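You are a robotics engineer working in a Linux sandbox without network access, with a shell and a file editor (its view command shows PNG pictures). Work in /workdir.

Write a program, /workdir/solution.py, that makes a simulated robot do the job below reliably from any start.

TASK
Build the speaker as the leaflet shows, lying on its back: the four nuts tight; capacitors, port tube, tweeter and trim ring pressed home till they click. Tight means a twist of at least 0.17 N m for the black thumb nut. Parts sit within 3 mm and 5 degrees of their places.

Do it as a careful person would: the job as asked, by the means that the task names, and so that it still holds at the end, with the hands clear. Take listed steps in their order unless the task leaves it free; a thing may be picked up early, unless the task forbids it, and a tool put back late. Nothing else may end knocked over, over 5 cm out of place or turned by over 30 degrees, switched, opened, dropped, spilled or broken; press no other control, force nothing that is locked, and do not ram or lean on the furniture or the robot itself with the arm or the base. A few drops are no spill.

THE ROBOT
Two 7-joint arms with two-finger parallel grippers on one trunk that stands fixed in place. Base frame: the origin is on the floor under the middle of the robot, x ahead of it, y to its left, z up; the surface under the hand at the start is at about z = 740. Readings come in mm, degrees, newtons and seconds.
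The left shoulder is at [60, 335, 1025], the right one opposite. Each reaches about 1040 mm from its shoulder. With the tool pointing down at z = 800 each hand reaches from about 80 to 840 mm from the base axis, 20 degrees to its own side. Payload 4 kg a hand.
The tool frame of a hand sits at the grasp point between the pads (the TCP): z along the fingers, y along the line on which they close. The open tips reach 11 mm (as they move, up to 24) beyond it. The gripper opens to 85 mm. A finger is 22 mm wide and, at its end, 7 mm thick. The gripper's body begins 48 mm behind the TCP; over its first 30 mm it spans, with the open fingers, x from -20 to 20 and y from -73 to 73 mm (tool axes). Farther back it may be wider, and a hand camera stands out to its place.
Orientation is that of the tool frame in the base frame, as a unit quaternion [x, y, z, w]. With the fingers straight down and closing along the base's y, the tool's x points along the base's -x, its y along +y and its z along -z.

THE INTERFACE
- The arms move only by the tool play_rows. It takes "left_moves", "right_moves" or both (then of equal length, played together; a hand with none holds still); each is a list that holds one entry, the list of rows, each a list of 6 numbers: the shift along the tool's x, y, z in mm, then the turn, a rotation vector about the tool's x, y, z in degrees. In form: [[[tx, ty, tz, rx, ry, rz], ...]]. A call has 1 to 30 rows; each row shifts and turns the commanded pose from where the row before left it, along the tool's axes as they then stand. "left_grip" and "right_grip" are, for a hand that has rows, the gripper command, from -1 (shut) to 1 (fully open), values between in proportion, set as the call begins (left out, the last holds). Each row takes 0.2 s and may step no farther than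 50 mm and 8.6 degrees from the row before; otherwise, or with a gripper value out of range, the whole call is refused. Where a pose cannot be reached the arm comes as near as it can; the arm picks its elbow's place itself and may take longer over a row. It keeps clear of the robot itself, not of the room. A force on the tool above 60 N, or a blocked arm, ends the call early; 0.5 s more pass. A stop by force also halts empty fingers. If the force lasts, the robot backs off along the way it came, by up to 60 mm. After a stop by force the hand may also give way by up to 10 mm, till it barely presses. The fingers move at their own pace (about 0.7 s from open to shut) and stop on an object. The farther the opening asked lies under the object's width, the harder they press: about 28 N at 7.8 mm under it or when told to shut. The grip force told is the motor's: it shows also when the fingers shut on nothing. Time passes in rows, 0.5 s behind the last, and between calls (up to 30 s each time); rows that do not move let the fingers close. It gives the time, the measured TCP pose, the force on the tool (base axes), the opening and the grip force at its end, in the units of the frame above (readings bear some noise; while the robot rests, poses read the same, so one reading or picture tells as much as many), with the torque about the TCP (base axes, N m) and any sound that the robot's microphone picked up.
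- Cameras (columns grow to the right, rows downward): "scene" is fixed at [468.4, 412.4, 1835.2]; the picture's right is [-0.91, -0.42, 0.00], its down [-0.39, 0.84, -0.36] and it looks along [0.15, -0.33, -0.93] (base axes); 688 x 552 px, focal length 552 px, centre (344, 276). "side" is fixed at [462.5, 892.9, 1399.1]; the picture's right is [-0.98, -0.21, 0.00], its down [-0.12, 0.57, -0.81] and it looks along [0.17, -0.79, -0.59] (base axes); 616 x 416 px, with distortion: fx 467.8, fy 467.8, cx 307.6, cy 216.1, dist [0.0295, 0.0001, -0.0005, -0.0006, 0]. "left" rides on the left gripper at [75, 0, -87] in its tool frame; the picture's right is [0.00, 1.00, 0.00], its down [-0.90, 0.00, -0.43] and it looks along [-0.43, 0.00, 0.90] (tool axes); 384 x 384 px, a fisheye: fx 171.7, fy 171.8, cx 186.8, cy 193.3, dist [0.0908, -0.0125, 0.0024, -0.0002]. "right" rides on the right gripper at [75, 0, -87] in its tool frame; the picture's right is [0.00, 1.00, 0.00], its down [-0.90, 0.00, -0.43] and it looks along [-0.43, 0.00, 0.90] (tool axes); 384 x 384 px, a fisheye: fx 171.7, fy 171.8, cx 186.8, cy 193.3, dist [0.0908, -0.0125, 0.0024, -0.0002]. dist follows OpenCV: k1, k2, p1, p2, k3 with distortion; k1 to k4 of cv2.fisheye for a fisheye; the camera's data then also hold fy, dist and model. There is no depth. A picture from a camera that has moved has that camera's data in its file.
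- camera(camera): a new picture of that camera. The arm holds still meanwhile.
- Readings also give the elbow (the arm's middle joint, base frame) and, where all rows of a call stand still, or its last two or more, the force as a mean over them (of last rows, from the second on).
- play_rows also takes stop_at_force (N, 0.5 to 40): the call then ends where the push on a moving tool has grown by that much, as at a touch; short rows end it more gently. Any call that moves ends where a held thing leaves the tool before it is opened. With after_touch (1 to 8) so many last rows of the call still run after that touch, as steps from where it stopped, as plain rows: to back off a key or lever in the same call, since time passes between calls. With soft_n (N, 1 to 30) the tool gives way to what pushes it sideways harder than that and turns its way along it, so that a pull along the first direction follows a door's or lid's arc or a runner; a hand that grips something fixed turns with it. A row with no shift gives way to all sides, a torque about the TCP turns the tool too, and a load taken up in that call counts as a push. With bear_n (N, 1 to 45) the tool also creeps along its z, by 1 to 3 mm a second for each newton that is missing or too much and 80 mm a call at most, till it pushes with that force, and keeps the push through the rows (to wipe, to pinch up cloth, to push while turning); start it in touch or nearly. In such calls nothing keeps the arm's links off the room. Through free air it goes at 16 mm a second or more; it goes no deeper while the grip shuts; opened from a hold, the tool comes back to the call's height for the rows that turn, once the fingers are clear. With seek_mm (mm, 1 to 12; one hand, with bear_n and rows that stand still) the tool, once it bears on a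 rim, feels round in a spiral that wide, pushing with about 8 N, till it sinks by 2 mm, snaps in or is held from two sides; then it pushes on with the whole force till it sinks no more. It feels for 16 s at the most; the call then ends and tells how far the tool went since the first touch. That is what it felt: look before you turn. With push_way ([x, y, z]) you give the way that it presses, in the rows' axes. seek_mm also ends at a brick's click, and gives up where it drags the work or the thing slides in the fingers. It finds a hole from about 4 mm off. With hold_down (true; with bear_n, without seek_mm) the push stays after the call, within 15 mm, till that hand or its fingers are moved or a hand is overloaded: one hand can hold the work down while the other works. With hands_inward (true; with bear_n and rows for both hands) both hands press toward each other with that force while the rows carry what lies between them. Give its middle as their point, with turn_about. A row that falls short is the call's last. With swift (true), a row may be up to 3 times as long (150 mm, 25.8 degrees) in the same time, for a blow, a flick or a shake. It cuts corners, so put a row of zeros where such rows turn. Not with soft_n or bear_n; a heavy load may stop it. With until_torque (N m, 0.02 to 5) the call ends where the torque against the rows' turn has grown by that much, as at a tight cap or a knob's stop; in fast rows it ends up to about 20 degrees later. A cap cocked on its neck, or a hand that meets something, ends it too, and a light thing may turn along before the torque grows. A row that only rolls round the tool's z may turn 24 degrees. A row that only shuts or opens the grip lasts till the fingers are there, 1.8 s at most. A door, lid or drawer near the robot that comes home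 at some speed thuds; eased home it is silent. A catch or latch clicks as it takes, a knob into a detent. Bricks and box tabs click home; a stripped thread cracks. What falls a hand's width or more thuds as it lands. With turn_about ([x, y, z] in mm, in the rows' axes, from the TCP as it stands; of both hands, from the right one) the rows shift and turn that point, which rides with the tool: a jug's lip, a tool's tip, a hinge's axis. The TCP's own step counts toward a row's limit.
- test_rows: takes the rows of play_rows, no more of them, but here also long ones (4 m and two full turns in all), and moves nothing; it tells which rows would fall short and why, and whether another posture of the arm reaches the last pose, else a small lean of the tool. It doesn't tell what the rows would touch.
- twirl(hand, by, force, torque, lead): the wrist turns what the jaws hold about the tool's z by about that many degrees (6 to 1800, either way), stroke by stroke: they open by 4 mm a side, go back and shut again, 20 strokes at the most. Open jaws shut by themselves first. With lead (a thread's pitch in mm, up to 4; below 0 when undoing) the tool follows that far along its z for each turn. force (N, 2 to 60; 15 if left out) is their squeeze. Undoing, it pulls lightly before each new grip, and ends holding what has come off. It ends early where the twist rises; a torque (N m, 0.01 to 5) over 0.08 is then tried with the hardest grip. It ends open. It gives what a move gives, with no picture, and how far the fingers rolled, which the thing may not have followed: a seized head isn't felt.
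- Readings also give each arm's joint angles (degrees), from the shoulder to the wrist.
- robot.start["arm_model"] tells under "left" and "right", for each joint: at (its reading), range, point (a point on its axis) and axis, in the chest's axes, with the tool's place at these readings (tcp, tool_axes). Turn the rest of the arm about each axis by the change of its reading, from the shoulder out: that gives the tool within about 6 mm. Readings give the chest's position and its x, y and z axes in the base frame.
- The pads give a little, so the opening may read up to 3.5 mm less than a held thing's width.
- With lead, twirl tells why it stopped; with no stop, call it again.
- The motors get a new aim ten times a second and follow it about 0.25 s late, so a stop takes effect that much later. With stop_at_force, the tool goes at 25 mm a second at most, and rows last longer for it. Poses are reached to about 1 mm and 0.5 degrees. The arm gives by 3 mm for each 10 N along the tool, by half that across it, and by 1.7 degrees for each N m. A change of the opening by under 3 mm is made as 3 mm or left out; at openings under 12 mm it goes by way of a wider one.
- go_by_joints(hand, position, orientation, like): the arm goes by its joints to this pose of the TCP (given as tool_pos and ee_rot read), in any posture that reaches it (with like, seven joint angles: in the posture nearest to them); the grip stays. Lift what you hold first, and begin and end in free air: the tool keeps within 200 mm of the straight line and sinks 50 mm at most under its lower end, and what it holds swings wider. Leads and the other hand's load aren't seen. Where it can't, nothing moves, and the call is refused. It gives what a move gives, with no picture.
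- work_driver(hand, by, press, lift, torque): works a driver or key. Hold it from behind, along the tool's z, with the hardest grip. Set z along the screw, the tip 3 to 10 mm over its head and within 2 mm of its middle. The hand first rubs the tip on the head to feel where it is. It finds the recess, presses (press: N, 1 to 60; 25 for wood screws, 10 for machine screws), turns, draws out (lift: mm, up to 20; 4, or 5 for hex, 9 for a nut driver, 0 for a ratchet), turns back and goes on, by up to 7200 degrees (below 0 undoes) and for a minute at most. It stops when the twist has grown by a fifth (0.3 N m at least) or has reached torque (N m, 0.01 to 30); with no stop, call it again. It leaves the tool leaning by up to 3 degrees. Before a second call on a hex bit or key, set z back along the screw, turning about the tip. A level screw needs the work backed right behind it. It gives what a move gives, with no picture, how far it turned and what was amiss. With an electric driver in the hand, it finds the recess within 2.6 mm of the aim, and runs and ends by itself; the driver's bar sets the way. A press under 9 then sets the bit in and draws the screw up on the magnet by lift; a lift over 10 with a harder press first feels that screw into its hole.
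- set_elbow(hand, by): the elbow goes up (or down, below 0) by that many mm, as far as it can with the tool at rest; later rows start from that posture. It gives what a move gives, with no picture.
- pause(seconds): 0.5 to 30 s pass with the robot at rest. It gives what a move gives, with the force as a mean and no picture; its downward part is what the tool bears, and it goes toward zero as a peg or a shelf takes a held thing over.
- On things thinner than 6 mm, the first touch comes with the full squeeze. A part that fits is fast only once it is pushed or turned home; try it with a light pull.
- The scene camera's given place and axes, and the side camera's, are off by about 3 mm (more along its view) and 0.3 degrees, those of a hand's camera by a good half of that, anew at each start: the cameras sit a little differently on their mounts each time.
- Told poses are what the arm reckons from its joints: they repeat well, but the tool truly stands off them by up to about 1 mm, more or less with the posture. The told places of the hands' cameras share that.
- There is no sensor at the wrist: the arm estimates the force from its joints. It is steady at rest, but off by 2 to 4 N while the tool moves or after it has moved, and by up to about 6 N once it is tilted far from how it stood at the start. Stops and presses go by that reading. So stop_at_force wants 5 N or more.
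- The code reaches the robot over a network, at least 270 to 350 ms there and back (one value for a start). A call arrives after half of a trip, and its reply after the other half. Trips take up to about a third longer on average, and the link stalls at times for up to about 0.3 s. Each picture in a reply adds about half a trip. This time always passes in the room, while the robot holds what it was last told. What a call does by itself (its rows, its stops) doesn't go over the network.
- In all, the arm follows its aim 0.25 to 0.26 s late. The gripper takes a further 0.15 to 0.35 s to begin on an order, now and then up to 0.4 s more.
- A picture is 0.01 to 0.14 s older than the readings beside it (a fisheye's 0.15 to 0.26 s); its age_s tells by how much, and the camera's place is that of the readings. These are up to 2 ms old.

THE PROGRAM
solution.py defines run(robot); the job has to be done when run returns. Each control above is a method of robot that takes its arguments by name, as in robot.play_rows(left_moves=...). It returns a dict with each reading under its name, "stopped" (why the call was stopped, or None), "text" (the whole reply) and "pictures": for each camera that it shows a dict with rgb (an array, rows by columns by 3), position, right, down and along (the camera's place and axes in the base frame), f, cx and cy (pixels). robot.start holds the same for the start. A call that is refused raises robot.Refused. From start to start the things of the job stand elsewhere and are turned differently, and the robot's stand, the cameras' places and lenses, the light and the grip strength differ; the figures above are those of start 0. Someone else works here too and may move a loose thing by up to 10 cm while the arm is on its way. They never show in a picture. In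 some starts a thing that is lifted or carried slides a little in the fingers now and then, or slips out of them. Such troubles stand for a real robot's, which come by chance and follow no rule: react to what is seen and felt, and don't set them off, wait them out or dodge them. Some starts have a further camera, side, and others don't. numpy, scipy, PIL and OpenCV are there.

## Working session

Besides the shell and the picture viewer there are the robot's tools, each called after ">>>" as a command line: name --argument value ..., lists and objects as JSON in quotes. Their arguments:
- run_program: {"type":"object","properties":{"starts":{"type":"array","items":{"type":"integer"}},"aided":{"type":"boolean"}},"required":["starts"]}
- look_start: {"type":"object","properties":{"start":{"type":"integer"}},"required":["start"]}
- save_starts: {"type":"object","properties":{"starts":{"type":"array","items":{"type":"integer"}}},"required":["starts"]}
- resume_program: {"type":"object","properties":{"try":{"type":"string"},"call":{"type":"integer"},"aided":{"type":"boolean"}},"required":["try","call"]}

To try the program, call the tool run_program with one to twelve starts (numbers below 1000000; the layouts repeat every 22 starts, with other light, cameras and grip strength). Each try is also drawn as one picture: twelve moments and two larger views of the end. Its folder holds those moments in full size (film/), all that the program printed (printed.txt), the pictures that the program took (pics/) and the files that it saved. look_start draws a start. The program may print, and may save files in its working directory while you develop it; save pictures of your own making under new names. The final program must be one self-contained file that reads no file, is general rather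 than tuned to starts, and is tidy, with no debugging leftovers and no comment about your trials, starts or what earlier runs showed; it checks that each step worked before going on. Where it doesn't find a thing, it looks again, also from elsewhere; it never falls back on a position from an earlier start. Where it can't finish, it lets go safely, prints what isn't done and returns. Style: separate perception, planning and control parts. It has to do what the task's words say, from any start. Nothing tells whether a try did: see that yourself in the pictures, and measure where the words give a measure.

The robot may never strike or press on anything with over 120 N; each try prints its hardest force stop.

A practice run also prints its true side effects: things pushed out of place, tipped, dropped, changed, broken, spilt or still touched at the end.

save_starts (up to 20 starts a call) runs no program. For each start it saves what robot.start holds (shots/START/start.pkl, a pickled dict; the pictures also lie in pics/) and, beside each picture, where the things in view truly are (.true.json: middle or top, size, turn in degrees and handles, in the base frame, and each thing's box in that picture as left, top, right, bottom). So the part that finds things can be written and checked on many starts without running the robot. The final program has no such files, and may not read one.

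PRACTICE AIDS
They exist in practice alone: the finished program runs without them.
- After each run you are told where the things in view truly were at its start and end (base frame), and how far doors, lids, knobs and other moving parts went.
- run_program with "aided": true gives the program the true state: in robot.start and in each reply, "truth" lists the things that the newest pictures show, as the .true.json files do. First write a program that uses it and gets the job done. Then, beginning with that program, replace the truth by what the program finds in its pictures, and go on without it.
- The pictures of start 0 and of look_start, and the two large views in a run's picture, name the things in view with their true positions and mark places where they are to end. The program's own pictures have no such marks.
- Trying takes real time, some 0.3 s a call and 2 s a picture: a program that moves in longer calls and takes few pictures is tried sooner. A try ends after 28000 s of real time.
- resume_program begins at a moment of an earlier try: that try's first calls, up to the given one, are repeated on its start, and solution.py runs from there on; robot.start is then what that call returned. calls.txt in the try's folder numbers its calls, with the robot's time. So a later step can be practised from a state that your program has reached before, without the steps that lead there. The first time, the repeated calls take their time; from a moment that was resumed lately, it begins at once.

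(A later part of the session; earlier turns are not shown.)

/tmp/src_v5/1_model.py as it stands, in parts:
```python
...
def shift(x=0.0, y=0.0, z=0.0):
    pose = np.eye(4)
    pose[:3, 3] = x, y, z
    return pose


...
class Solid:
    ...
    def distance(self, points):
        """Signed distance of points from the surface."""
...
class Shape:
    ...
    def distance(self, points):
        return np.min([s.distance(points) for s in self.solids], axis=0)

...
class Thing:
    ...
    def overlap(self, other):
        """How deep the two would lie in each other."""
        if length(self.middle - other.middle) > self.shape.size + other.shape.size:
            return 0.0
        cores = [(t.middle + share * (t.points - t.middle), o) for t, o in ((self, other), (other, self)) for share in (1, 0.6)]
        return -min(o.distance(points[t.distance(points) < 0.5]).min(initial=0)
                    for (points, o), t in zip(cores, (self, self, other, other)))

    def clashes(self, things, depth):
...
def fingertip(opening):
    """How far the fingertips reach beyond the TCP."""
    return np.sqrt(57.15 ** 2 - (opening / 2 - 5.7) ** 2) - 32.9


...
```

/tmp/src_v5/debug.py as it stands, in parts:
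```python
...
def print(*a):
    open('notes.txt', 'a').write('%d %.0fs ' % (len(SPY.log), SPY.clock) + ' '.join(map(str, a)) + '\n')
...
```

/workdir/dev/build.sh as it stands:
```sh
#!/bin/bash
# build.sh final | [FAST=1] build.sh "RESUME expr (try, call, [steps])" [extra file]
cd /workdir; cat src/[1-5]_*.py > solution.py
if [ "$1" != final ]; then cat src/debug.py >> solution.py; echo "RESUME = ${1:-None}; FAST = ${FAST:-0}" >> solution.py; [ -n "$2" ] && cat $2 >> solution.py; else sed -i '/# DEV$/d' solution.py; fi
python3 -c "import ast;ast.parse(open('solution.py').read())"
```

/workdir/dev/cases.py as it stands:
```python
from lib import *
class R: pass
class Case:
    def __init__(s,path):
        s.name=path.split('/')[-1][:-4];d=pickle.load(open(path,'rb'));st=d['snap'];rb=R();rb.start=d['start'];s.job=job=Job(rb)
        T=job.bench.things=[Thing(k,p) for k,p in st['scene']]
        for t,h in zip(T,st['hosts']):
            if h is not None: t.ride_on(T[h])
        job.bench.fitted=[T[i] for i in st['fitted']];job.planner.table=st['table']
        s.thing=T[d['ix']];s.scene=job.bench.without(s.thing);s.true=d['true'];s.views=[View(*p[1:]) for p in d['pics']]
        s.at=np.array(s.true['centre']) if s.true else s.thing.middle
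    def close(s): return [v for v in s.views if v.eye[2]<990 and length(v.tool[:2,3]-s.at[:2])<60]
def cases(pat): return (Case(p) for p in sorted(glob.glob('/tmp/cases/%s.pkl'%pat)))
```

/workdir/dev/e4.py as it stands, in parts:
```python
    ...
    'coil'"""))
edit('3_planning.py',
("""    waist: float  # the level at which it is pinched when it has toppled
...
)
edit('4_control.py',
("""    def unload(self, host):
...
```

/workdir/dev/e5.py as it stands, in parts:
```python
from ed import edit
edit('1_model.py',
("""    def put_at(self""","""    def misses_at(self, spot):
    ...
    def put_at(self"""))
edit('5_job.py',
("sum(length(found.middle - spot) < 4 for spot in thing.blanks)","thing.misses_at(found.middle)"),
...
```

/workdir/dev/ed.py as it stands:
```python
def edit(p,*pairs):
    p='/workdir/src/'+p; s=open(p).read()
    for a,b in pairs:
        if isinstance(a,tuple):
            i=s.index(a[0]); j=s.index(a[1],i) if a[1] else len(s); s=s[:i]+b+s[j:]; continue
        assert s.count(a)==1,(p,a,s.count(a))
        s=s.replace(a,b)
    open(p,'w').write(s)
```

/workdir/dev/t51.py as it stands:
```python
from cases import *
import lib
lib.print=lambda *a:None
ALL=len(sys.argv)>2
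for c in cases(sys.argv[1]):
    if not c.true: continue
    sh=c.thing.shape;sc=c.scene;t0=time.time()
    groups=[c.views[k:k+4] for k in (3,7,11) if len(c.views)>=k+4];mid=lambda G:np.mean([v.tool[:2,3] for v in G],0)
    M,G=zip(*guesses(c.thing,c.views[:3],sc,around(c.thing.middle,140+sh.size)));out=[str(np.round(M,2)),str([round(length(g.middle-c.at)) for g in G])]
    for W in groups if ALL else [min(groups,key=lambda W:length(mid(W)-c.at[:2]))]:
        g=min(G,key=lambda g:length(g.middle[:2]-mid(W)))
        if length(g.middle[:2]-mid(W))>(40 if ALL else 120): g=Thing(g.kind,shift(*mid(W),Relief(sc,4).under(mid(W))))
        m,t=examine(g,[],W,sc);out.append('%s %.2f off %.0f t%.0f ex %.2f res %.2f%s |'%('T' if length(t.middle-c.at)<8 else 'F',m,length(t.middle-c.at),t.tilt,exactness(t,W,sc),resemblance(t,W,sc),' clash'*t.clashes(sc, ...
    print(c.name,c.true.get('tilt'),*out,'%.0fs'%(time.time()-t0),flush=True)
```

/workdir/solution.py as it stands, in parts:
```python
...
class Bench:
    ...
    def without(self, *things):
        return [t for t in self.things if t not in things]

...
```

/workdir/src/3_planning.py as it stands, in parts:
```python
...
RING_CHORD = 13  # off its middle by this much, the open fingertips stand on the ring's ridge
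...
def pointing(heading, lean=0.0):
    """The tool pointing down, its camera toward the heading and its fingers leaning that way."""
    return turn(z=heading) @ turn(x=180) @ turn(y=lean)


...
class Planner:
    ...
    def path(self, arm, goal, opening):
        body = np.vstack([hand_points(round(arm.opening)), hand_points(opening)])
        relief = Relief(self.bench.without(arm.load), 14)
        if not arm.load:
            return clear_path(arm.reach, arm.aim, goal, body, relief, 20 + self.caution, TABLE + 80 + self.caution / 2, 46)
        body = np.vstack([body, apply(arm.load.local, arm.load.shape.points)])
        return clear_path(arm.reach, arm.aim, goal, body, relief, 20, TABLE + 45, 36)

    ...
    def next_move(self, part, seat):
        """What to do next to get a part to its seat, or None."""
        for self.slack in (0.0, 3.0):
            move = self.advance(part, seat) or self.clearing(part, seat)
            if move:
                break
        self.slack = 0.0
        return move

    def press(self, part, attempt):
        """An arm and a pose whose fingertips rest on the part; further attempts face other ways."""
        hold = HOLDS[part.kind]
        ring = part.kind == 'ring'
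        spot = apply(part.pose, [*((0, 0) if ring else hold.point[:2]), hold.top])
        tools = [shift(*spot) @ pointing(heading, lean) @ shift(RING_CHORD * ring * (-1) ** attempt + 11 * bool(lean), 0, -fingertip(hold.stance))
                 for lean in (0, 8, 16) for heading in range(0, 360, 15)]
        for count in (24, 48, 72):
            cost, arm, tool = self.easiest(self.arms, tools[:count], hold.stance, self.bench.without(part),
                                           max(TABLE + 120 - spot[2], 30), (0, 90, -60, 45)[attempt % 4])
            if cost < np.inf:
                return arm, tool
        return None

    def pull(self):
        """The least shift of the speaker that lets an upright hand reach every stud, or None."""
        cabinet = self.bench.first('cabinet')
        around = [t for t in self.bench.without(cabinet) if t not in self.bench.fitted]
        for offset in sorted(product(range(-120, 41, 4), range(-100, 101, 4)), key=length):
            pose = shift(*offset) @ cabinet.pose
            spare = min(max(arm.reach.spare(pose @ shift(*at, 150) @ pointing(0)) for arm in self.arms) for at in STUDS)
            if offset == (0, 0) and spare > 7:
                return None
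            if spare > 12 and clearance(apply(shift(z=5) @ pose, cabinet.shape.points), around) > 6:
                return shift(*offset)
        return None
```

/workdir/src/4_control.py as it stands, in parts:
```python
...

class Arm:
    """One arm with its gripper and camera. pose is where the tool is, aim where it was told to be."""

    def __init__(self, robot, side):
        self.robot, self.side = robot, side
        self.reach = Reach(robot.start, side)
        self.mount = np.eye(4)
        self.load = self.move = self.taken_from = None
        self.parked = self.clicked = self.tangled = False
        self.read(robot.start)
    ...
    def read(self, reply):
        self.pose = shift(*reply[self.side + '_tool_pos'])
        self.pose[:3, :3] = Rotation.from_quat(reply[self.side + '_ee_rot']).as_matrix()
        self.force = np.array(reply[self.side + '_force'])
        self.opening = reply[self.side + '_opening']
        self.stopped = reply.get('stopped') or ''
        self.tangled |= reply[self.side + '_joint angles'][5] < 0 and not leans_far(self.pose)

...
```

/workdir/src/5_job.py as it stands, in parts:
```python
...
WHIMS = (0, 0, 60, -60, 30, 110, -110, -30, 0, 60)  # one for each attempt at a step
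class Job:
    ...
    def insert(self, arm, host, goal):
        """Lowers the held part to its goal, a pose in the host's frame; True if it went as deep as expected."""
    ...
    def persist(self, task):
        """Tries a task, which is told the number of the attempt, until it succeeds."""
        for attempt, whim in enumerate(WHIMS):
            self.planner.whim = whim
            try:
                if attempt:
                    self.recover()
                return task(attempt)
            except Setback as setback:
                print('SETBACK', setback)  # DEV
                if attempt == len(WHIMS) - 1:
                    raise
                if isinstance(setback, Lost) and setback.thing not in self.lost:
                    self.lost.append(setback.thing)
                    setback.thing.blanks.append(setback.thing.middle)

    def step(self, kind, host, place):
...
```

```bash
cd /workdir/dev; cat > /tmp/e.py <<'EOF'
import sys; sys.path.insert(0,'/workdir/dev')
def sub(f,*pairs):
    p='/workdir/src/'+f;s=open(p).read()
    for a,b in pairs:
        assert s.count(a)==1,(f,a,s.count(a)); s=s.replace(a,b)
    open(p,'w').write(s)
sub('3_planning.py',
("""        tools = [shift(*spot) @ pointing(heading, lean) @ shift(RING_CHORD * ring * (-1) ** attempt + 11 * bool(lean), 0, -fingertip(hold.stance))
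""","""        chord = RING_CHORD * ring * (-1) ** attempt
        tools = [shift(*spot) @ pointing(heading, lean) @ shift(chord + 11 * bool(lean), 0, -fingertip(hold.stance))
"""),
("""        around = [t for t in self.bench.without(cabinet) if t not in self.bench.fitted]""","""        loose = self.bench.without(cabinet, *self.bench.fitted)"""),
("cabinet.shape.points), around) > 6","cabinet.shape.points), loose) > 6"),
("""        for self.slack in (0.0, 3.0):
""","""        for slack in (0.0, 3.0):
            self.slack = slack
"""))
sub('1_model.py',
("""        cores = [(t.middle + share * (t.points - t.middle), o) for t, o in ((self, other), (other, self)) for share in (1, 0.6)]
        return -min(o.distance(points[t.distance(points) < 0.5]).min(initial=0)
                    for (points, o), t in zip(cores, (self, self, other, other)))
""","""        depths = []
        for (one, two), share in product(((self, other), (other, self)), (1, 0.6)):
            core = one.middle + share * (one.points - one.middle)
            depths.append(-two.distance(core[one.distance(core) < 0.5]).min(initial=0))
        return max(depths)
"""))
sub('4_control.py',
("""class Arm:
""","""TROUBLES = (Setback, ValueError, cv2.error)  # the last two come of a fit that has nothing to go by


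class Arm:
"""))
sub('5_job.py',
("""            except Setback as setback:
                print('SETBACK', setback)  # DEV
                if attempt == len(WHIMS) - 1:
                    raise
                if isinstance(setback, Lost) and setback.thing not in self.lost:
                    self.lost.append(setback.thing)
                    setback.thing.blanks.append(setback.thing.middle)
""","""            except TROUBLES as trouble:
                print('SETBACK', trouble if isinstance(trouble, Setback) else 'ERROR ' + __import__('traceback').format_exc())  # DEV
                if attempt == len(WHIMS) - 1:
                    raise
                if isinstance(trouble, Lost) and trouble.thing not in self.lost:
                    self.lost.append(trouble.thing)
                    trouble.thing.blanks.append(trouble.thing.middle)
"""),
("""    except Setback as setback:
        print(f'Stopped: {setback}. Not""","""    except TROUBLES as trouble:
        print(f'Stopped: {trouble}. Not"""),
("""    except Setback as setback:
        print(f'The hands are not clear: {setback}.')""","""    except TROUBLES as trouble:
        print(f'The hands are not clear: {trouble}.')"""))
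EOF
python /tmp/e.py; ./build.sh final; cd ..; awk 'length>125' solution.py | wc -l;  awk 'length>125{print length": "$0}' solution.py; python -m pyflakes solution.py 2>&1 | head; cat /tmp/o1 | tail -n +10; cat src/debug.py
```

```text
5
126:     things += [Thing(t.kind, twisted(t.pose, np.array([0, 0, 0, 0, 0, 180]), t.middle)) for t in things if not looks_round(t)]
127:                 if all(apply(f @ offset, tips)[:, 2].min() > 0.3 and apply(f @ offset, BULK)[:, 2].min() > 10 for f in frames):
126:         return 12 / (room + 1.5) + abs(arm.reach.roll(tool) - roll - self.whim) / 90 + max(0, 25 - arm.reach.spare(tool)) / 12
128:                                      self.bench.without(part), max(TABLE + 120 - goals[0][2, 3], 30), 60 * (part.kind == 'nut'))
127:             return self.clicked or gap() < {'nut': hold.entry - 0.8, 'ring': hold.drop + SLIDE}.get(part.kind, hold.drop + 2.2)
python3.13: No module named pyflakes


# ---- development logging (not part of the final program)
import pickle, time, traceback, builtins, sys
import os, re
START = int((re.findall(r'start(\d+)', os.getcwd()) or [-1])[-1])
JOBS = []
_init = Job.__init__
def _init2(s, r): JOBS.append(s); _init(s, r)
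Job.__init__ = _init2
def _state(job):
    T = job.bench.things
    ix = lambda h: T.index(h) if h in T else None
    return dict(scene=[(t.kind, t.pose) for t in T], hosts=[ix(t.host) for t in T], fitted=[ix(t) for t in job.bench.fitted],
                mounts=[a.mount for a in job.arms], loads=[ix(a.load) for a in job.arms], parked=[a.parked for a in job.arms], table=job.planner.table)
def _restore(job, st):
    T = job.bench.things = [Thing(k, p) for k, p in st['scene']]
    for t, h in zip(T, st['hosts']):
        if h is not None: t.ride_on(T[h])
    job.bench.fitted = [T[i] for i in st['fitted']]; job.planner.table = st['table']
    for a, m, l, p in zip(job.arms, st['mounts'], st['loads'], st['parked']):
        a.mount, a.parked = m, p
        if l is not None: a.load = T[l]; T[l].ride_on(a)
class Spy:
    def __init__(s, robot):
        s.r, s.start, s.Refused, s.log, s.snaps, s.clock = robot, robot.start, robot.Refused, [], [], robot.start.get('clock', 0)
    def __getattr__(s, name):
        def call(**kw):
            st = _state(JOBS[0])
            r = getattr(s.r, name)(**kw)
            s.clock = r.get('clock', s.clock)
            s.log.append((name, kw, r)); s.snaps.append(st)
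            if r.get('heard') and 'snap' not in str(r['heard']): print('  HEARD', r['heard'])
            if 'left the tool' in str(r.get('stopped')): print('  SLIPPED OUT')
            return r
        return call
_run, _step = run, Job.step
def print(*a):
    open('notes.txt', 'a').write('%d %.0fs ' % (len(SPY.log), SPY.clock) + ' '.join(map(str, a)) + '\n')
def _logged_step(job, *a):
    print('STEP', STEPS.index(a), a[0])
    return _step(job, *a)
Job.step = _logged_step
def run(robot):
    global SPY
    SPY = Spy(robot); t0 = time.time()
    try:
        if RESUME:
            old = pickle.load(open('/workdir/runs/%s/log.pkl' % RESUME[0], 'rb'))
            SPY.start = {**old['start'], **robot.pause(seconds=.5)}
            job = Job(SPY); _restore(job, old['snaps'][RESUME[1]]); del old
            if 'experiment' in globals(): experiment(job)
            for k in RESUME[2]: job.step(*STEPS[k])
        elif 'experiment' in globals() and START in EXP_STARTS: experiment(Job(SPY))
        else:
            _run(SPY)
    except Exception:
        print('CRASH', traceback.format_exc())
    print('END real %.0f cpu %.0f' % (time.time() - t0, time.process_time()))
    pickle.dump(dict(start=SPY.start, log=SPY.log, snaps=SPY.snaps + [_state(JOBS[0])]), open('log.pkl', 'wb'))
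```

```bash
cd /workdir/dev; sed -i '$d' x_drop.py; echo 'DROP_P = {"dowel": .2, "pad": .4, "baffle": .2, "woofer": .7, "capacitor": .25, "coil": .3, "nut": .2, "tweeter": .4, "port": .7, "ring": .5, "brace": .3, "board": .2}' >> x_drop.py; FAST=1 ./build.sh None dev/x_drop.py; tail -3 ../solution.py; (export OMP_NUM_THREADS=1; nohup python t51.py 'dowel_024*' > /tmp/o2 2>&1 &)
```

```text
        job.lost = []; job.bench.fitted.append(part); job.recover()
Job.step = _going_on
DROP_P = {"dowel": .2, "pad": .4, "baffle": .2, "woofer": .7, "capacitor": .25, "coil": .3, "nut": .2, "tweeter": .4, "port": .7, "ring": .5, "brace": .3, "board": .2}
```

>>> run_program --starts '[70,71,72,73,74,75]' --aided true

```text
start 70: the program ran to its end; ended at 2733 s after 885 calls; force stops 0; side effects: none; picture: runs/025_start70/film.png
truly, at the start (base frame, mm): speaker cabinet middle [656.0, 52.0, 787.0], turned -96.0 degrees; crossover board middle [702.0, -160.0, 750.0], turned -99.0 degrees; copper coil middle [654.0, -288.0, 748.0], turned -113.0 degrees; damping pad middle [611.0, -146.0, 752.0], turned -72.0 degrees; damping pad middle [595.0, -270.0, 752.0], turned -92.0 degrees; cross brace middle [575.0, -358.0, 755.0], turned -84.0 degrees; dowel middle [543.0, -144.0, 759.0], turned -92.0 degrees; dowel middle [541.0, -184.0, 759.0], turned -92.0 degrees; dowel middle [540.0, -224.0, 759.0], turned -92.0 degrees; dowel middle [539.0, -264.0, 759.0], turned -92.0 degrees; speaker baffle middle [646.0, 338.0, 760.0], turned -91.0 degrees; woofer middle [843.0, 270.0, 773.0], turned -96.0 degrees; yellow capacitor middle [782.0, -225.0, 752.0], turned -66.0 degrees; yellow capacitor middle [782.0, -307.0, 752.0], turned -75.0 degrees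; black thumb nut middle [531.0, 451.0, 747.0], turned -106.0 degrees; black thumb nut middle [521.0, 383.0, 747.0], turned -86.0 degrees
truly, at the end (base frame, mm): speaker cabinet middle [652.0, 39.0, 787.0], turned -92.0 degrees; crossover board middle [650.0, -20.0, 763.0], turned -91.0 degrees; copper coil middle [651.0, 1.0, 764.0], turned -38.0 degrees; damping pad middle [625.0, 96.0, 761.0], turned -91.0 degrees; damping pad middle [681.0, 93.0, 761.0], turned -90.0 degrees; cross brace middle [652.0, 36.0, 795.0], turned -91.0 degrees; dowel middle [726.0, 112.0, 810.0], turned -45.0 degrees; dowel middle [581.0, 116.0, 810.0], turned -47.0 degrees; dowel middle [723.0, -12.0, 810.0], turned -108.0 degrees; dowel middle [578.0, -9.0, 810.0], turned -135.0 degrees; speaker baffle middle [651.0, 39.0, 821.0], turned -91.0 degrees; woofer middle [653.0, 93.0, 815.0], turned -114.0 degrees; yellow capacitor middle [672.0, -29.0, 768.0], turned -98.0 degrees; yellow capacitor middle [628.0, -28.0, 768.0], turned -78.0 degrees; black thumb nut middle [718.0, 150.0, 840.0], turned 149.0 degrees; black thumb nut middle [592.0, 154.0, 840.0], turned -166.0 degrees

start 71: the program ran to its end; ended at 1711 s after 586 calls; force stops 0; side effects: none; picture: runs/025_start71/film.png
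truly, at the start (base frame, mm): speaker cabinet middle [652.0, 69.0, 787.0], turned -93.0 degrees; crossover board middle [691.0, -167.0, 750.0], turned -86.0 degrees; copper coil middle [660.0, -271.0, 748.0], turned -79.0 degrees; damping pad middle [600.0, -147.0, 752.0], turned -85.0 degrees; damping pad middle [597.0, -275.0, 752.0], turned -89.0 degrees; cross brace middle [570.0, -391.0, 755.0], turned -86.0 degrees; dowel middle [527.0, -147.0, 759.0], turned -85.0 degrees; dowel middle [530.0, -187.0, 759.0], turned -85.0 degrees; dowel middle [534.0, -227.0, 759.0], turned -85.0 degrees; dowel middle [537.0, -267.0, 759.0], turned -85.0 degrees; speaker baffle middle [651.0, 368.0, 760.0], turned -92.0 degrees; woofer middle [818.0, 208.0, 773.0], turned -104.0 degrees; yellow capacitor middle [621.0, -351.0, 752.0], turned -123.0 degrees; yellow capacitor middle [810.0, -288.0, 752.0], turned -64.0 degrees; black thumb nut middle [527.0, 446.0, 747.0], turned -83.0 degrees; black thumb nut middle [523.0, 395.0, 747.0], turned -91.0 degrees
truly, at the end (base frame, mm): speaker cabinet middle [643.0, 66.0, 787.0], turned -94.0 degrees; crossover board middle [641.0, 6.0, 763.0], turned -93.0 degrees; copper coil middle [642.0, 28.0, 764.0], turned -18.0 degrees; damping pad middle [620.0, 123.0, 761.0], turned 86.0 degrees; damping pad middle [673.0, 119.0, 761.0], turned -94.0 degrees; cross brace middle [643.0, 63.0, 795.0], turned -93.0 degrees; dowel middle [720.0, 136.0, 810.0], turned -50.0 degrees; dowel middle [576.0, 145.0, 810.0], turned -19.0 degrees; dowel middle [712.0, 11.0, 810.0], turned -140.0 degrees; dowel middle [567.0, 21.0, 810.0], turned -74.0 degrees; speaker baffle middle [643.0, 65.0, 821.0], turned -94.0 degrees; woofer middle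 [647.0, 120.0, 815.0], turned -111.0 degrees; yellow capacitor middle [618.0, -1.0, 768.0], turned -11.0 degrees; yellow capacitor middle [662.0, -3.0, 768.0], turned -82.0 degrees; black thumb nut middle [713.0, 175.0, 840.0], turned -167.0 degrees; black thumb nut middle [588.0, 183.0, 840.0], turned -124.0 degrees

start 72: the program ran to its end; ended at 4517 s after 1159 calls; force stops 0; side effects: sp nut3 on the floor; picture: runs/025_start72/film.png
truly, at the start (base frame, mm): speaker cabinet middle [645.0, 46.0, 787.0], turned -103.0 degrees; crossover board middle [667.0, -169.0, 750.0], turned -94.0 degrees; copper coil middle [648.0, -288.0, 748.0], turned -103.0 degrees; damping pad middle [595.0, -160.0, 752.0], turned -87.0 degrees; damping pad middle [595.0, -270.0, 752.0], turned -92.0 degrees; cross brace middle [649.0, -412.0, 755.0], turned -106.0 degrees; dowel middle [545.0, -201.0, 759.0], turned -90.0 degrees; dowel middle [544.0, -241.0, 759.0], turned -90.0 degrees; dowel middle [544.0, -281.0, 759.0], turned -90.0 degrees; dowel middle [544.0, -321.0, 759.0], turned -90.0 degrees; speaker baffle middle [641.0, 346.0, 760.0], turned -91.0 degrees; woofer middle [821.0, 184.0, 773.0], turned -88.0 degrees; yellow capacitor middle [770.0, -335.0, 752.0], turned -98.0 degrees; yellow capacitor middle [668.0, -334.0, 752.0], turned -82.0 degrees; black thumb nut middle [523.0, 470.0, 747.0], turned -91.0 degrees; black thumb nut middle [525.0, 377.0, 747.0], turned -88.0 degrees
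truly, at the end (base frame, mm): speaker cabinet middle [645.0, 51.0, 787.0], turned -104.0 degrees; crossover board middle [631.0, -7.0, 763.0], turned -104.0 degrees; copper coil middle [637.0, 14.0, 764.0], turned -42.0 degrees; damping pad middle [633.0, 110.0, 761.0], turned -104.0 degrees; damping pad middle [685.0, 97.0, 761.0], turned 76.0 degrees; cross brace middle [645.0, 48.0, 795.0], turned 76.0 degrees; dowel middle [734.0, 106.0, 810.0], turned -59.0 degrees; dowel middle [594.0, 142.0, 810.0], turned -89.0 degrees; dowel middle [703.0, -15.0, 810.0], turned -87.0 degrees; speaker baffle middle [644.0, 51.0, 821.0], turned -104.0 degrees; woofer middle [659.0, 105.0, 815.0], turned -94.0 degrees; yellow capacitor middle [608.0, -10.0, 768.0], turned -11.0 degrees; yellow capacitor middle [651.0, -20.0, 768.0], turned 82.0 degrees; black thumb nut middle [734.0, 145.0, 840.0], turned 32.0 degrees; black thumb nut middle [612.0, 176.0, 840.0], turned -164.0 degrees; black thumb nut middle [556.0, -42.0, 840.0], turned -137.0 degrees

start 73: the program ran to its end; ended at 1918 s after 661 calls; force stops 0; side effects: none; picture: runs/025_start73/film.png
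truly, at the start (base frame, mm): speaker cabinet middle [636.0, 54.0, 787.0], turned -97.0 degrees; crossover board middle [697.0, -155.0, 750.0], turned -83.0 degrees; copper coil middle [685.0, -263.0, 748.0], turned -105.0 degrees; damping pad middle [610.0, -161.0, 752.0], turned -65.0 degrees; damping pad middle [610.0, -280.0, 752.0], turned -84.0 degrees; cross brace middle [588.0, -399.0, 755.0], turned -117.0 degrees; dowel middle [542.0, -185.0, 759.0], turned -93.0 degrees; speaker baffle middle [649.0, 380.0, 760.0], turned -89.0 degrees; woofer middle [864.0, 215.0, 773.0], turned -92.0 degrees; yellow capacitor middle [738.0, -261.0, 752.0], turned -104.0 degrees; yellow capacitor middle [742.0, -366.0, 752.0], turned -63.0 degrees; black thumb nut middle [539.0, 462.0, 747.0], turned -88.0 degrees; black thumb nut middle [530.0, 396.0, 747.0], turned -90.0 degrees; black thumb nut middle [523.0, 332.0, 747.0], turned -102.0 degrees; black thumb nut middle [523.0, 249.0, 747.0], turned -78.0 degrees; trim ring middle [856.0, -198.0, 746.0], turned -89.0 degrees
truly, at the end (base frame, mm): speaker cabinet middle [636.0, 54.0, 787.0], turned -97.0 degrees; crossover board middle [630.0, -6.0, 763.0], turned -96.0 degrees; copper coil middle [632.0, 17.0, 764.0], turned -36.0 degrees; damping pad middle [617.0, 113.0, 761.0], turned -97.0 degrees; damping pad middle [669.0, 104.0, 761.0], turned 83.0 degrees; cross brace middle [636.0, 50.0, 795.0], turned -97.0 degrees; dowel middle [717.0, 119.0, 810.0], turned -51.0 degrees; dowel middle [702.0, -5.0, 810.0], turned 166.0 degrees; speaker baffle middle [636.0, 53.0, 821.0], turned -97.0 degrees; woofer middle [643.0, 108.0, 815.0], turned -106.0 degrees; yellow capacitor middle [651.0, -16.0, 768.0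], turned -66.0 degrees; yellow capacitor middle [607.0, -12.0, 768.0], turned -24.0 degrees; black thumb nut middle [713.0, 158.0, 840.0], turned -174.0 degrees; black thumb nut middle [588.0, 174.0, 840.0], turned 22.0 degrees; black thumb nut middle [559.0, -50.0, 840.0], turned 173.0 degrees; black thumb nut middle [684.0, -66.0, 840.0], turned -113.0 degrees

start 74: the program ran to its end; ended at 1629 s after 576 calls; force stops 0; side effects: none; picture: runs/025_start74/film.png
truly, at the start (base frame, mm): speaker cabinet middle [622.0, 26.0, 787.0], turned -90.0 degrees; crossover board middle [671.0, -178.0, 750.0], turned -90.0 degrees; copper coil middle [675.0, -257.0, 748.0], turned -104.0 degrees; damping pad middle [595.0, -160.0, 752.0], turned -87.0 degrees; damping pad middle [608.0, -309.0, 752.0], turned -79.0 degrees; cross brace middle [586.0, -388.0, 755.0], turned -79.0 degrees; dowel middle [542.0, -144.0, 759.0], turned -94.0 degrees; dowel middle [539.0, -184.0, 759.0], turned -94.0 degrees; dowel middle [536.0, -224.0, 759.0], turned -94.0 degrees; dowel middle [533.0, -264.0, 759.0], turned -94.0 degrees; speaker baffle middle [646.0, 344.0, 760.0], turned -88.0 degrees; woofer middle [844.0, 206.0, 773.0], turned -76.0 degrees; yellow capacitor middle [655.0, -299.0, 752.0], turned -86.0 degrees; yellow capacitor middle [724.0, -269.0, 752.0], turned -102.0 degrees; black thumb nut middle [529.0, 447.0, 747.0], turned -102.0 degrees; black thumb nut middle [530.0, 386.0, 747.0], turned -98.0 degrees
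truly, at the end (base frame, mm): speaker cabinet middle [623.0, 30.0, 787.0], turned -91.0 degrees; crossover board middle [624.0, -30.0, 763.0], turned -90.0 degrees; copper coil middle [623.0, -9.0, 764.0], turned -28.0 degrees; damping pad middle [598.0, 85.0, 761.0], turned -91.0 degrees; damping pad middle [651.0, 84.0, 761.0], turned 89.0 degrees; cross brace middle [613.0, -138.0, 754.0], turned -3.0 degrees; dowel middle [697.0, 104.0, 810.0], turned -105.0 degrees; dowel middle [552.0, 105.0, 810.0], turned -42.0 degrees; dowel middle [695.0, -21.0, 810.0], turned -45.0 degrees; dowel middle [550.0, -19.0, 810.0], turned -135.0 degrees; speaker baffle middle [624.0, 30.0, 821.0], turned -91.0 degrees; woofer middle [624.0, 84.0, 815.0], turned -109.0 degrees; yellow capacitor middle [602.0, -38.0, 768.0], turned -86.0 degrees; yellow capacitor middle [646.0, -38.0, 768.0], turned -87.0 degrees; black thumb nut middle [688.0, 142.0, 840.0], turned 148.0 degrees; black thumb nut middle [562.0, 144.0, 840.0], turned -165.0 degrees

start 75: the program ran to its end; ended at 1410 s after 484 calls; force stops 0; side effects: none; picture: runs/025_start75/film.png
truly, at the start (base frame, mm): speaker cabinet middle [658.0, 48.0, 787.0], turned -84.0 degrees; crossover board middle [667.0, -157.0, 750.0], turned -92.0 degrees; copper coil middle [678.0, -269.0, 748.0], turned -104.0 degrees; damping pad middle [593.0, -144.0, 752.0], turned -85.0 degrees; damping pad middle [612.0, -288.0, 752.0], turned -87.0 degrees; cross brace middle [583.0, -409.0, 755.0], turned -71.0 degrees; dowel middle [538.0, -155.0, 759.0], turned -92.0 degrees; dowel middle [536.0, -195.0, 759.0], turned -92.0 degrees; dowel middle [535.0, -235.0, 759.0], turned -92.0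 degrees; dowel middle [533.0, -275.0, 759.0], turned -92.0 degrees; speaker baffle middle [660.0, 349.0, 760.0], turned -86.0 degrees; woofer middle [841.0, 237.0, 773.0], turned -99.0 degrees; yellow capacitor middle [767.0, -252.0, 752.0], turned -114.0 degrees; yellow capacitor middle [704.0, -333.0, 752.0], turned -117.0 degrees; black thumb nut middle [542.0, 432.0, 747.0], turned -90.0 degrees; black thumb nut middle [536.0, 380.0, 747.0], turned -86.0 degrees
truly, at the end (base frame, mm): speaker cabinet middle [632.0, 46.0, 787.0], turned -83.0 degrees; crossover board middle [640.0, -13.0, 763.0], turned -83.0 degrees; damping pad middle [597.0, 97.0, 761.0], turned -83.0 degrees; damping pad middle [652.0, 104.0, 761.0], turned -84.0 degrees; cross brace middle [632.0, 43.0, 795.0], turned -83.0 degrees; dowel middle [695.0, 129.0, 810.0], turned -36.0 degrees; dowel middle [551.0, 112.0, 810.0], turned 171.0 degrees; dowel middle [709.0, 5.0, 810.0], turned -129.0 degrees; dowel middle [566.0, -12.0, 810.0], turned -128.0 degrees; speaker baffle middle [631.0, 46.0, 821.0], turned -83.0 degrees; woofer middle [625.0, 101.0, 815.0], turned -123.0 degrees; yellow capacitor middle [693.0, -13.0, 757.0], turned -159.0 degrees; black thumb nut middle [682.0, 165.0, 840.0], turned -173.0 degrees; black thumb nut middle [556.0, 151.0, 840.0], turned -173.0 degrees; black thumb nut middle [582.0, -74.0, 840.0], turned 171.0 degrees; black thumb nut middle [708.0, -59.0, 840.0], turned 119.0 degrees
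```

```bash
cd /workdir/dev; export OMP_NUM_THREADS=1; cat /tmp/o1 | tail -n +10; cat /tmp/o2; grep -H -E "FAILED|CRASH|ERROR|SLIPPED|Stopped" ../runs/025_*/notes.txt | cut -c1-170; python drops.py 025 150
```

```text
baffle_024_69_363 32 [ 1.67  0.02 -0.04] [2, 178, 177] T 1.09 off 2 t31 ex 0.68 res 0.81 | 55s
woofer_022_56_1224 39 [0.63 0.25 0.2 ] [40, 116, 112] T 1.16 off 3 t40 ex 0.74 res 0.85 | 244s
woofer_022_56_1261 0 [2.23 0.45 0.44] [1, 244, 225] T 1.07 off 1 t0 ex 0.62 res 0.89 | 91s
woofer_022_60_581 25 [1.98 0.43 0.27] [1, 110, 87] T 1.13 off 1 t24 ex 0.69 res 0.90 | 257s
woofer_022_63_1212 25 [1.9  0.28 0.14] [1, 137, 131] T 1.12 off 1 t25 ex 0.68 res 0.89 | 303s
woofer_024_56_500 0 [2.05 0.36 0.29] [2, 94, 126] T 1.01 off 2 t0 ex 0.57 res 0.89 | 517s
woofer_024_58_507 0 [2.3  0.23 0.2 ] [1, 147, 209] T 1.13 off 1 t0 ex 0.67 res 0.92 | 112s
woofer_024_58_528 0 [2.09 0.41 0.37] [1, 145, 72] T 1.01 off 1 t0 ex 0.58 res 0.86 | 172s
woofer_024_59_455 20 [1.45 0.24 0.18] [10, 114, 68] T 1.12 off 2 t20 ex 0.67 res 0.90 | 204s
woofer_024_66_563 39 [2.03 0.28 0.17] [2, 111, 150] T 1.11 off 2 t39 ex 0.66 res 0.89 | 147s
woofer_024_67_555 0 [2.31 0.35 0.24] [1, 218, 189] T 1.12 off 1 t0 ex 0.66 res 0.93 | 101s
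woofer_024_67_576 43 [ 0.9   0.23 -0.  ] [33, 121, 141] T 1.07 off 3 t48 ex 0.64 res 0.87 | 286s
woofer_024_69_485 0 [2.26 0.29 0.23] [2, 148, 172] T 1.14 off 2 t0 ex 0.69 res 0.91 | 84s
dowel_024_56_227 90 [0.91 0.73 0.63] [2, 59, 51] T 0.55 off 1 t90 ex 0.36 res 0.38 | 41s
dowel_024_56_272 90 [0.96 0.63 0.53] [3, 113, 69] T 0.68 off 1 t90 ex 0.39 res 0.58 | 30s
dowel_024_58_222 91 [1.26 0.69 0.59] [1, 152, 131] T 0.76 off 1 t90 ex 0.46 res 0.59 | 17s
dowel_024_59_218 0 [1.16 0.66 0.65] [1, 60, 55] T 0.94 off 1 t2 ex 0.63 res 0.64 | 62s
dowel_024_59_275 90 [1.4  0.61 0.54] [1, 104, 134] T 0.95 off 1 t90 ex 0.56 res 0.79 | 86s
dowel_024_62_172 90 [0.88 0.55 0.53] [2, 114, 151] T 0.65 off 1 t90 ex 0.37 res 0.56 | 46s
dowel_024_62_239 90 [0.89 0.87 0.78] [54, 2, 83] T 0.32 off 2 t90 ex 0.23 res 0.19 | 93s
dowel_024_62_314 90 [0.79 0.78 0.73] [84, 119, 2] T 0.48 off 3 t90 ex 0.28 res 0.40 | 132s
dowel_024_62_404 90 [0.91 0.73 0.71] [1, 123, 108] T 0.73 off 0 t90 ex 0.38 res 0.71 | 76s
dowel_024_67_202 90 [0.79 0.61 0.58] [1, 110, 133] T 0.62 off 0 t90 ex 0.44 res 0.36 | 50s
dowel_024_67_286 90 [1.29 0.97 0.73] [1, 90, 120] T 0.80 off 1 t90 ex 0.50 res 0.58 | 232s
dowel_024_67_353 90 [0.96 0.65 0.62] [1, 88, 119] T 0.64 off 1 t90 ex 0.42 res 0.44 | 187s
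dowel_024_68_170 90 [1.36 0.64 0.63] [1, 45, 78] T 0.71 off 1 t90 ex 0.39 res 0.65 | 69s
dowel_024_69_285 90 [0.74 0.57 0.54] [5, 145, 150] T 0.64 off 2 t90 ex 0.53 res 0.22 | 199s
../runs/025_start70/notes.txt:38 100s   SLIPPED OUT
../runs/025_start70/notes.txt:210 631s   SLIPPED OUT
../runs/025_start70/notes.txt:646 1913s   SLIPPED OUT
../runs/025_start70/notes.txt:685 2029s   SLIPPED OUT
../runs/025_start70/notes.txt:803 2479s   SLIPPED OUT
../runs/025_start70/notes.txt:848 2616s   SLIPPED OUT
../runs/025_start70/notes.txt:883 2727s FAILED ring the ring is not where it should be
../runs/025_start71/notes.txt:101 236s   SLIPPED OUT
../runs/025_start71/notes.txt:477 1354s   SLIPPED OUT
../runs/025_start71/notes.txt:514 1465s   SLIPPED OUT
../runs/025_start71/notes.txt:520 1476s   SLIPPED OUT
../runs/025_start72/notes.txt:346 1100s   SLIPPED OUT
../runs/025_start72/notes.txt:488 1503s   SLIPPED OUT
../runs/025_start72/notes.txt:555 1660s   SLIPPED OUT
../runs/025_start72/notes.txt:672 2274s FAILED nut no hand can take the nut where it lies
../runs/025_start72/notes.txt:709 2412s   SLIPPED OUT
../runs/025_start72/notes.txt:730 2457s   SLIPPED OUT
../runs/025_start72/notes.txt:1157 4511s FAILED ring the ring is not where it should be
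../runs/025_start73/notes.txt:389 1100s   SLIPPED OUT
../runs/025_start73/notes.txt:476 1349s   SLIPPED OUT
../runs/025_start73/notes.txt:500 1437s   SLIPPED OUT
../runs/025_start73/notes.txt:579 1661s   SLIPPED OUT
../runs/025_start74/notes.txt:172 544s FAILED brace no hand can take the brace where it lies
../runs/025_start74/notes.txt:407 1114s   SLIPPED OUT
../runs/025_start74/notes.txt:460 1276s   SLIPPED OUT
../runs/025_start74/notes.txt:524 1454s   SLIPPED OUT
../runs/025_start75/notes.txt:71 225s FAILED capacitor no hand can take the capacitor where it lies
../runs/025_start75/notes.txt:390 1149s   SLIPPED OUT
../runs/025_start75/notes.txt:454 1341s   SLIPPED OUT
== 025_start70 885 2733s END real 5823 cpu 1162
 * brace ok 155:relay 0 right 655 -260 740 0 0 172:DROP 655 -139 840 173:LOST 188:found 674 -200 746 90 TRUE 675 -200 746 90 188:relay 2 right 755 -300 804 -20 70
 * dowel ok 301:DROP 563 -197 800 302:LOST 336:found 585 -167 744 90 TRUE 586 -166 744 90 336:relay 1 right 740 -285 744 0 0 341:missed 0 342:LOST 375:found 585 -
 * baffle ok 430:DROP 645 339 851 431:LOST 446:found 649 304 787 16 TRUE 649 304 787 16 470:would not go in 480:LOST 495:found 649 302 760 0 TRUE 649 302 760 0
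 * ring FAILED 719:DROP 803 -27 853 720:LOST 736:found 835 18 746 0 TRUE 751:LOST 766:found 651 92 833 0 TRUE 783:LOST 798:found 655 94 833 0 TRUE 818:does not click
  easy: board0 nut1 tweeter1 port0 woofer0
== 025_start71 586 1710s END real 3359 cpu 512
 * woofer ok 520:LOST 535:found 849 194 774 0 TRUE 849 195 773 0 541:DROP 807 179 862 542:LOST 557:found 782 212 774 0 TRUE 782 212 773 0
  easy: coil0 pad0 brace1 dowel2 tweeter0 port0
== 025_start72 1159 4517s END real 9837 cpu 3104
 * brace ok 307:DROP 649 -342 801 308:LOST 323:found 644 -298 746 90 TRUE 644 -298 746 90 323:relay 2 right 698 -398 804 -20 70 337:relay 1 right 730 -335 740 -40
 * nut FAILED 538:relay 0 left 555 165 740 10 10 555:LOST 590:found 638 16 827 130 TRUE 735 145 840 0 590:relay 1 right 655 -278 752 0 -40 596:missed 0 597:LOST 630
 * woofer ok 730:LOST 745:found 820 183 774 0 TRUE 819 183 773 0 751:DROP 742 145 895 752:LOST 767:found 659 105 816 0 TRUE 658 104 815 0
 * ring FAILED 785:DROP 735 -48 861 786:LOST TRUE 870:NOTFOUND TRUE 952:NOTFOUND TRUE 1036:NOTFOUND TRUE 1119:NOTFOUND 1152:found 669 7 833 0 TRUE 1157:LOST 1157:FAI
  easy: capacitor1 capacitor1 pad1 pad0 nut0 tweeter0
== 025_start73 661 1918s END real 4067 cpu 649
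 * pad ok 91:DROP 613 -79 847 92:LOST 108:found 608 -42 811 64 TRUE 608 -42 811 63 108:relay 1 right 880 65 740 -24 40 114:MET 115:relay 1 right 655 -160 740 -2
 * nut ok 367:DROP 567 257 830 368:LOST 383:found 571 242 747 0 TRUE 571 242 747 0 389:LOST 404:found 645 219 752 90 TRUE 645 219 752 90 404:relay 1 left 586 24
 * nut ok 470:relay 0 left 655 -135 740 20 20 476:LOST 491:found 508 180 747 180 TRUE 507 180 747 180 491:relay 2 right 655 -253 752 60 -30 500:LOST 519:found 5
  easy: brace0 dowel1 nut0 tweeter0 woofer0 ring0
== 025_start74 576 1629s END real 3371 cpu 546
 * brace FAILED 134:DROP 603 -187 810 135:LOST 168:found 611 -139 746 90 TRUE 611 -137 754 88 168:NOHAND 172:FAILED NOHAND
 * dowel ok 178:MET
 * tweeter ok 407:LOST 422:found 760 453 760 0 TRUE 428:DROP 730 353 805 429:LOST 444:found 714 311 760 0 TRUE
  easy: nut3 nut2 port2 woofer0
== 025_start75 484 1410s END real 2824 cpu 462
 * capacitor FAILED 51:DROP 710 -80 852 52:LOST 67:found 717 -14 757 90 TRUE 717 -13 757 90 67:NOHAND 71:FAILED NOHAND
  easy: pad0 dowel2 baffle0 port2
```

```bash
cd /workdir/runs; sed -n '/STEP 19/,$p' 025_start70/notes.txt | cut -c1-170; echo; sed -n '/STEP 19/,$p' 025_start72/notes.txt | grep -v guess | cut -c1-150 | head -60
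```

```text
712 2146s STEP 19 ring
715 2154s   sight ring 0.82 [ 0.2 -0.6]
719 2162s DROP ring [803. -27. 853.]
720 2164s SETBACK the ring is not where it should be
727 2173s   guess 2.34 [835.  18. 746.] 0
727 2173s   guess 0.41 [647.  99. 833.] 0
727 2173s   guess 0.27 [689.  17. 746.] 0
736 2221s   found ring [835.  18. 746.] 0 was [803. -27. 853.]
736 2221s   TRUE []
740 2238s   sight ring 0.83 [ 0.  -0.6]
745 2247s   load ring 0.32 [-1.2 -0.8 -1.2]
746 2250s   gap 4.8 [0.1 0.4]
746 2250s   gap 4.8 [0.1 0.4]
751 2260s   seated ring 0.72 [ 1.6 -1.8]
751 2260s SETBACK the ring is not where it should be
758 2269s   guess 1.57 [655.  87. 819.] 12
758 2269s   guess 0.3 [704.  17. 746.] 0
758 2269s   guess 0.18 [621.  -5. 849.] 0
766 2316s   examine 0.70 [651.  92. 833.] t0 | 0.70 [651.  92. 833.] t0 | 0.67 [657.  90. 815.] t22 |
766 2316s   found ring [651.  92. 833.] 0 was [652.  94. 833.]
766 2316s   TRUE []
768 2353s   sight ring 0.63 [ 0.2 -0.5]
773 2361s   load ring 0.54 [-0.7 -0.   1.3]
774 2364s   gap 2.3 [ 0.5 -0. ]
774 2364s   gap 2.3 [ 0.5 -0. ]
778 2369s   seated ring 0.66 [ 0.6 -0.1]
779 2372s   touch ring 1.0
780 2375s   pressed [ 0.5 -0.6 -1.2] False
783 2380s   seated ring 0.74 [3.  4.8]
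783 2380s SETBACK the ring is not where it should be
790 2392s   guess 1.69 [658.  95. 821.] 22
790 2392s   guess 0.3 [706.  25. 746.] 0
790 2392s   guess 0.08 [582.  19. 833.] 0
798 2439s   examine 0.72 [655.  94. 833.] t0 | 0.72 [655.  94. 833.] t0 | 0.67 [662.  92. 812.] t24 |
798 2439s   found ring [655.  94. 833.] 0 was [652.  94. 833.]
798 2439s   TRUE []
800 2472s   seated ring 0.64 [-2.4  1.2]
801 2475s   touch ring 2.8
802 2478s   pressed [ 1.9  0.3 -1.8] False
803 2479s   SLIPPED OUT
805 2483s   seated ring 0.7 [ 2.7 -0.5]
806 2487s   touch ring 1.0
807 2490s   pressed [ 0.4 -0.6 -1.3] False
810 2496s   seated ring 0.71 [ 0.  -1.5]
811 2500s   touch ring -1.0
812 2503s   pressed [ 0.7 -0.2 -1.4] False
815 2509s   seated ring 0.7 [ 1.2 -2.2]
816 2513s   touch ring 2.6
817 2516s   pressed [ 1.4 -0.1 -1.1] False
818 2517s SETBACK the ring does not click
825 2526s   guess 1.9 [651.  96. 838.] 1
825 2526s   guess 0.3 [706.  45. 746.] 0
825 2526s   guess 0.15 [622.   2. 849.] 0
833 2572s   found ring [651.  96. 838.] 1 was [652.  94. 833.]
833 2572s   TRUE []
835 2592s   sight ring 0.63 [-0.1 -0.2]
840 2601s   load ring 0.48 [-0.2 -0.5 -1.1]
841 2604s   gap 4.9 [ 0.5 -0. ]
841 2604s   gap 4.9 [ 0.5 -0. ]
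845 2609s   seated ring 0.67 [ 0.6 -0.2]
846 2612s   touch ring 1.9
847 2615s   pressed [ 1.1 -1.  -1.7] False
848 2616s   SLIPPED OUT
850 2620s   seated ring 0.69 [0.2 2.4]
850 2620s SETBACK the ring is not where it should be
857 2631s   guess 1.9 [653.  94. 838.] 1
857 2631s   guess 0.32 [706.  19. 746.] 0
857 2631s   guess 0.07 [584.  14. 833.] 0
865 2677s   found ring [653.  94. 838.] 1 was [653.  94. 833.]
865 2677s   TRUE []
868 2701s   sight ring 0.77 [0.1 0.3]
873 2709s   load ring 0.5 [ 0.1 -0.1 -0.2]
874 2712s   gap 4.6 [-0.3  0. ]
874 2712s   gap 4.6 [-0.3  0. ]
878 2717s   seated ring 0.71 [ 1.1 -0.1]
879 2721s   touch ring -1.4
880 2724s   pressed [ 1.2 -0.4 -1.4] False
883 2727s   seated ring 0.74 [3.7 1.9]
883 2727s SETBACK the ring is not where it should be
883 2727s FAILED ring the ring is not where it should be
884 2729s The speaker is built.
885 2733s END real 5823 cpu 1162

778 2661s STEP 19 ring
781 2669s   sight ring 0.76 [-1.1  0.5]
785 2677s DROP ring [735. -48. 861.]
786 2679s SETBACK the ring is not where it should be
802 2740s   examine 0.23 [719.  24. 746.] t0 | 0.23 [719.  24. 746.] t0 | 0.21 [719.  11. 762.] t19 |
811 2790s   examine 0.26 [718.  22. 746.] t0 | 0.26 [718.  22. 746.] t0 | 0.24 [713.  23. 767.] t7 |
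820 2843s   examine 0.13 [669.   5. 833.] t0 | 0.13 [669.   5. 833.] t0 | 0.15 [673.   3. 811.] t15 |
852 2965s   examine 0.27 [722.  28. 740.] t0 | 0.27 [722.  28. 740.] t0 | 0.17 [713.   6. 778.] t22 |
861 3016s   examine 0.15 [713.  -3. 746.] t0 | 0.15 [713.  -3. 746.] t0 | 0.18 [714.   6. 773.] t20 |
870 3067s   TRUE []
870 3067s SETBACK the ring cannot be found
885 3138s   examine 0.23 [669.   9. 834.] t0 | 0.23 [669.   9. 834.] t0 | 0.12 [686.  13. 813.] t8 |
894 3191s   examine 0.15 [721.  23. 746.] t0 | 0.15 [721.  23. 746.] t0 | 0.23 [712.  -0. 766.] t25 |
903 3242s   examine 0.12 [661. -32. 746.] t0 | 0.12 [661. -32. 746.] t0 | 0.13 [628. -38. 766.] t18 |
934 3361s   examine 0.27 [717.  18. 746.] t0 | 0.27 [717.  18. 746.] t0 | 0.24 [710.  24. 773.] t5 |
943 3411s   examine 0.21 [707. -12. 746.] t0 | 0.21 [707. -12. 746.] t0 | 0.26 [705.  -4. 773.] t2 |
952 3463s   TRUE []
952 3463s SETBACK the ring cannot be found
967 3534s   examine 0.15 [722.  28. 746.] t0 | 0.15 [722.  28. 746.] t0 | 0.18 [710.  -1. 776.] t17 |
976 3585s   examine 0.18 [674. 109. 834.] t0 | 0.18 [674. 109. 834.] t0 | 0.20 [672. 123. 807.] t33 |
985 3636s   examine 0.20 [675.  78. 849.] t0 | 0.20 [675.  78. 849.] t0 | 0.21 [679.  79. 841.] t8 |
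1017 3758s   examine 0.24 [723.  27. 739.] t0 | 0.24 [723.  27. 739.] t0 | 0.18 [708.   5. 772.] t19 |
1026 3809s   examine 0.15 [680. -14. 746.] t0 | 0.15 [680. -14. 746.] t0 | 0.19 [695. -15. 772.] t8 |
1036 3862s   examine 0.15 [721.  37. 746.] t0 | 0.15 [721.  37. 746.] t0 | 0.18 [715.  30. 781.] t4 |
1036 3862s   TRUE []
1036 3862s SETBACK the ring cannot be found
1051 3951s   examine 0.19 [721.  23. 746.] t0 | 0.19 [721.  23. 746.] t0 | 0.27 [703.  31. 787.] t25 |
1060 4005s   examine 0.21 [674. -24. 797.] t41 | 0.21 [674. -24. 797.] t41 | 0.12 [668. -14. 797.] t29 |
1069 4056s   examine 0.22 [654. 111. 833.] t0 | 0.22 [654. 111. 833.] t0 | 0.19 [644. 123. 816.] t22 |
1101 4175s   examine 0.20 [670. 100. 834.] t0 | 0.20 [670. 100. 834.] t0 | 0.18 [664. 128. 809.] t26 |
1110 4226s   examine 0.22 [708. -12. 746.] t0 | 0.22 [708. -12. 746.] t0 | 0.22 [707.  -4. 777.] t7 |
1119 4278s   examine 0.20 [669.   7. 833.] t0 | 0.20 [669.   7. 833.] t0 | 0.23 [664.   7. 823.] t20 |
1119 4278s   TRUE []
1119 4278s SETBACK the ring cannot be found
1134 4368s   examine 0.16 [723.  27. 746.] t0 | 0.16 [723.  27. 746.] t0 | 0.22 [713.   0. 772.] t20 |
1143 4419s   examine 0.16 [652. 101. 833.] t0 | 0.16 [652. 101. 833.] t0 | 0.16 [641. 117. 808.] t33 |
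1152 4470s   examine 0.20 [669.   7. 833.] t0 | 0.20 [669.   7. 833.] t0 | 0.26 [668.  10. 817.] t31 |
1152 4470s   found ring [669.   7. 833.] 0 was [735. -48. 861.]
1152 4470s   TRUE []
1155 4509s   sight ring 0.17 [ 0.9 -0.6]
1157 4511s   sight ring 0.14 [-0.  -4.2]
1157 4511s SETBACK the ring is not where it should be
1157 4511s FAILED ring the ring is not where it should be
1158 4513s The speaker is built.
1159 4517s END real 9837 cpu 3104
```

```bash
cd /workdir/runs; for r in 02[245]_* 019_* 02[01]_*; do [ -f $r/notes.txt ] && echo $r $(awk '/STEP/{k=$5} /SLIPPED/{printf "%s@%s ", k,$2}' $r/notes.txt); done
```

```text
022_start56 pad@301s woofer@4007s
022_start57 capacitor@149s
022_start58 capacitor@341s coil@779s pad@1013s
022_start59 tweeter@2136s port@2177s
022_start60 nut@1127s tweeter@1426s port@1474s woofer@2302s
022_start61 tweeter@1806s ring@1882s
022_start62 pad@256s
022_start63 nut@2748s nut@4019s tweeter@4530s
022_start64
022_start65
024_start56 tweeter@1464s port@1499s
024_start58 nut@949s tweeter@1473s tweeter@1560s woofer@1606s
024_start59 tweeter@1248s port@1285s
024_start62 dowel@914s dowel@1336s nut@1786s tweeter@1908s port@1920s port@2050s
024_start66 tweeter@1697s
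024_start67 tweeter@1688s port@1731s woofer@1746s
024_start68 tweeter@908s
024_start69 tweeter@1518s
025_start70 board@100s brace@631s tweeter@1913s port@2029s ring@2479s ring@2616s
025_start71 coil@236s tweeter@1354s port@1465s woofer@1476s
025_start72 brace@1100s nut@1503s nut@1660s tweeter@2412s woofer@2457s
025_start73 nut@1100s nut@1349s nut@1437s tweeter@1661s
025_start74 tweeter@1114s tweeter@1276s port@1454s
025_start75 tweeter@1149s port@1341s
019_start44 coil@194s brace@355s tweeter@1540s
019_start45 tweeter@1371s
019_start46 tweeter@1371s
019_start47 board@148s
019_start48 tweeter@1397s port@1433s
019_start49 tweeter@1367s
019_start50 tweeter@1350s
019_start51
019_start52 nut@922s tweeter@1480s
019_start53 tweeter@1633s
019_start54 nut@941s
019_start55 tweeter@1321s
020_start47 board@1514s
021_start51
```

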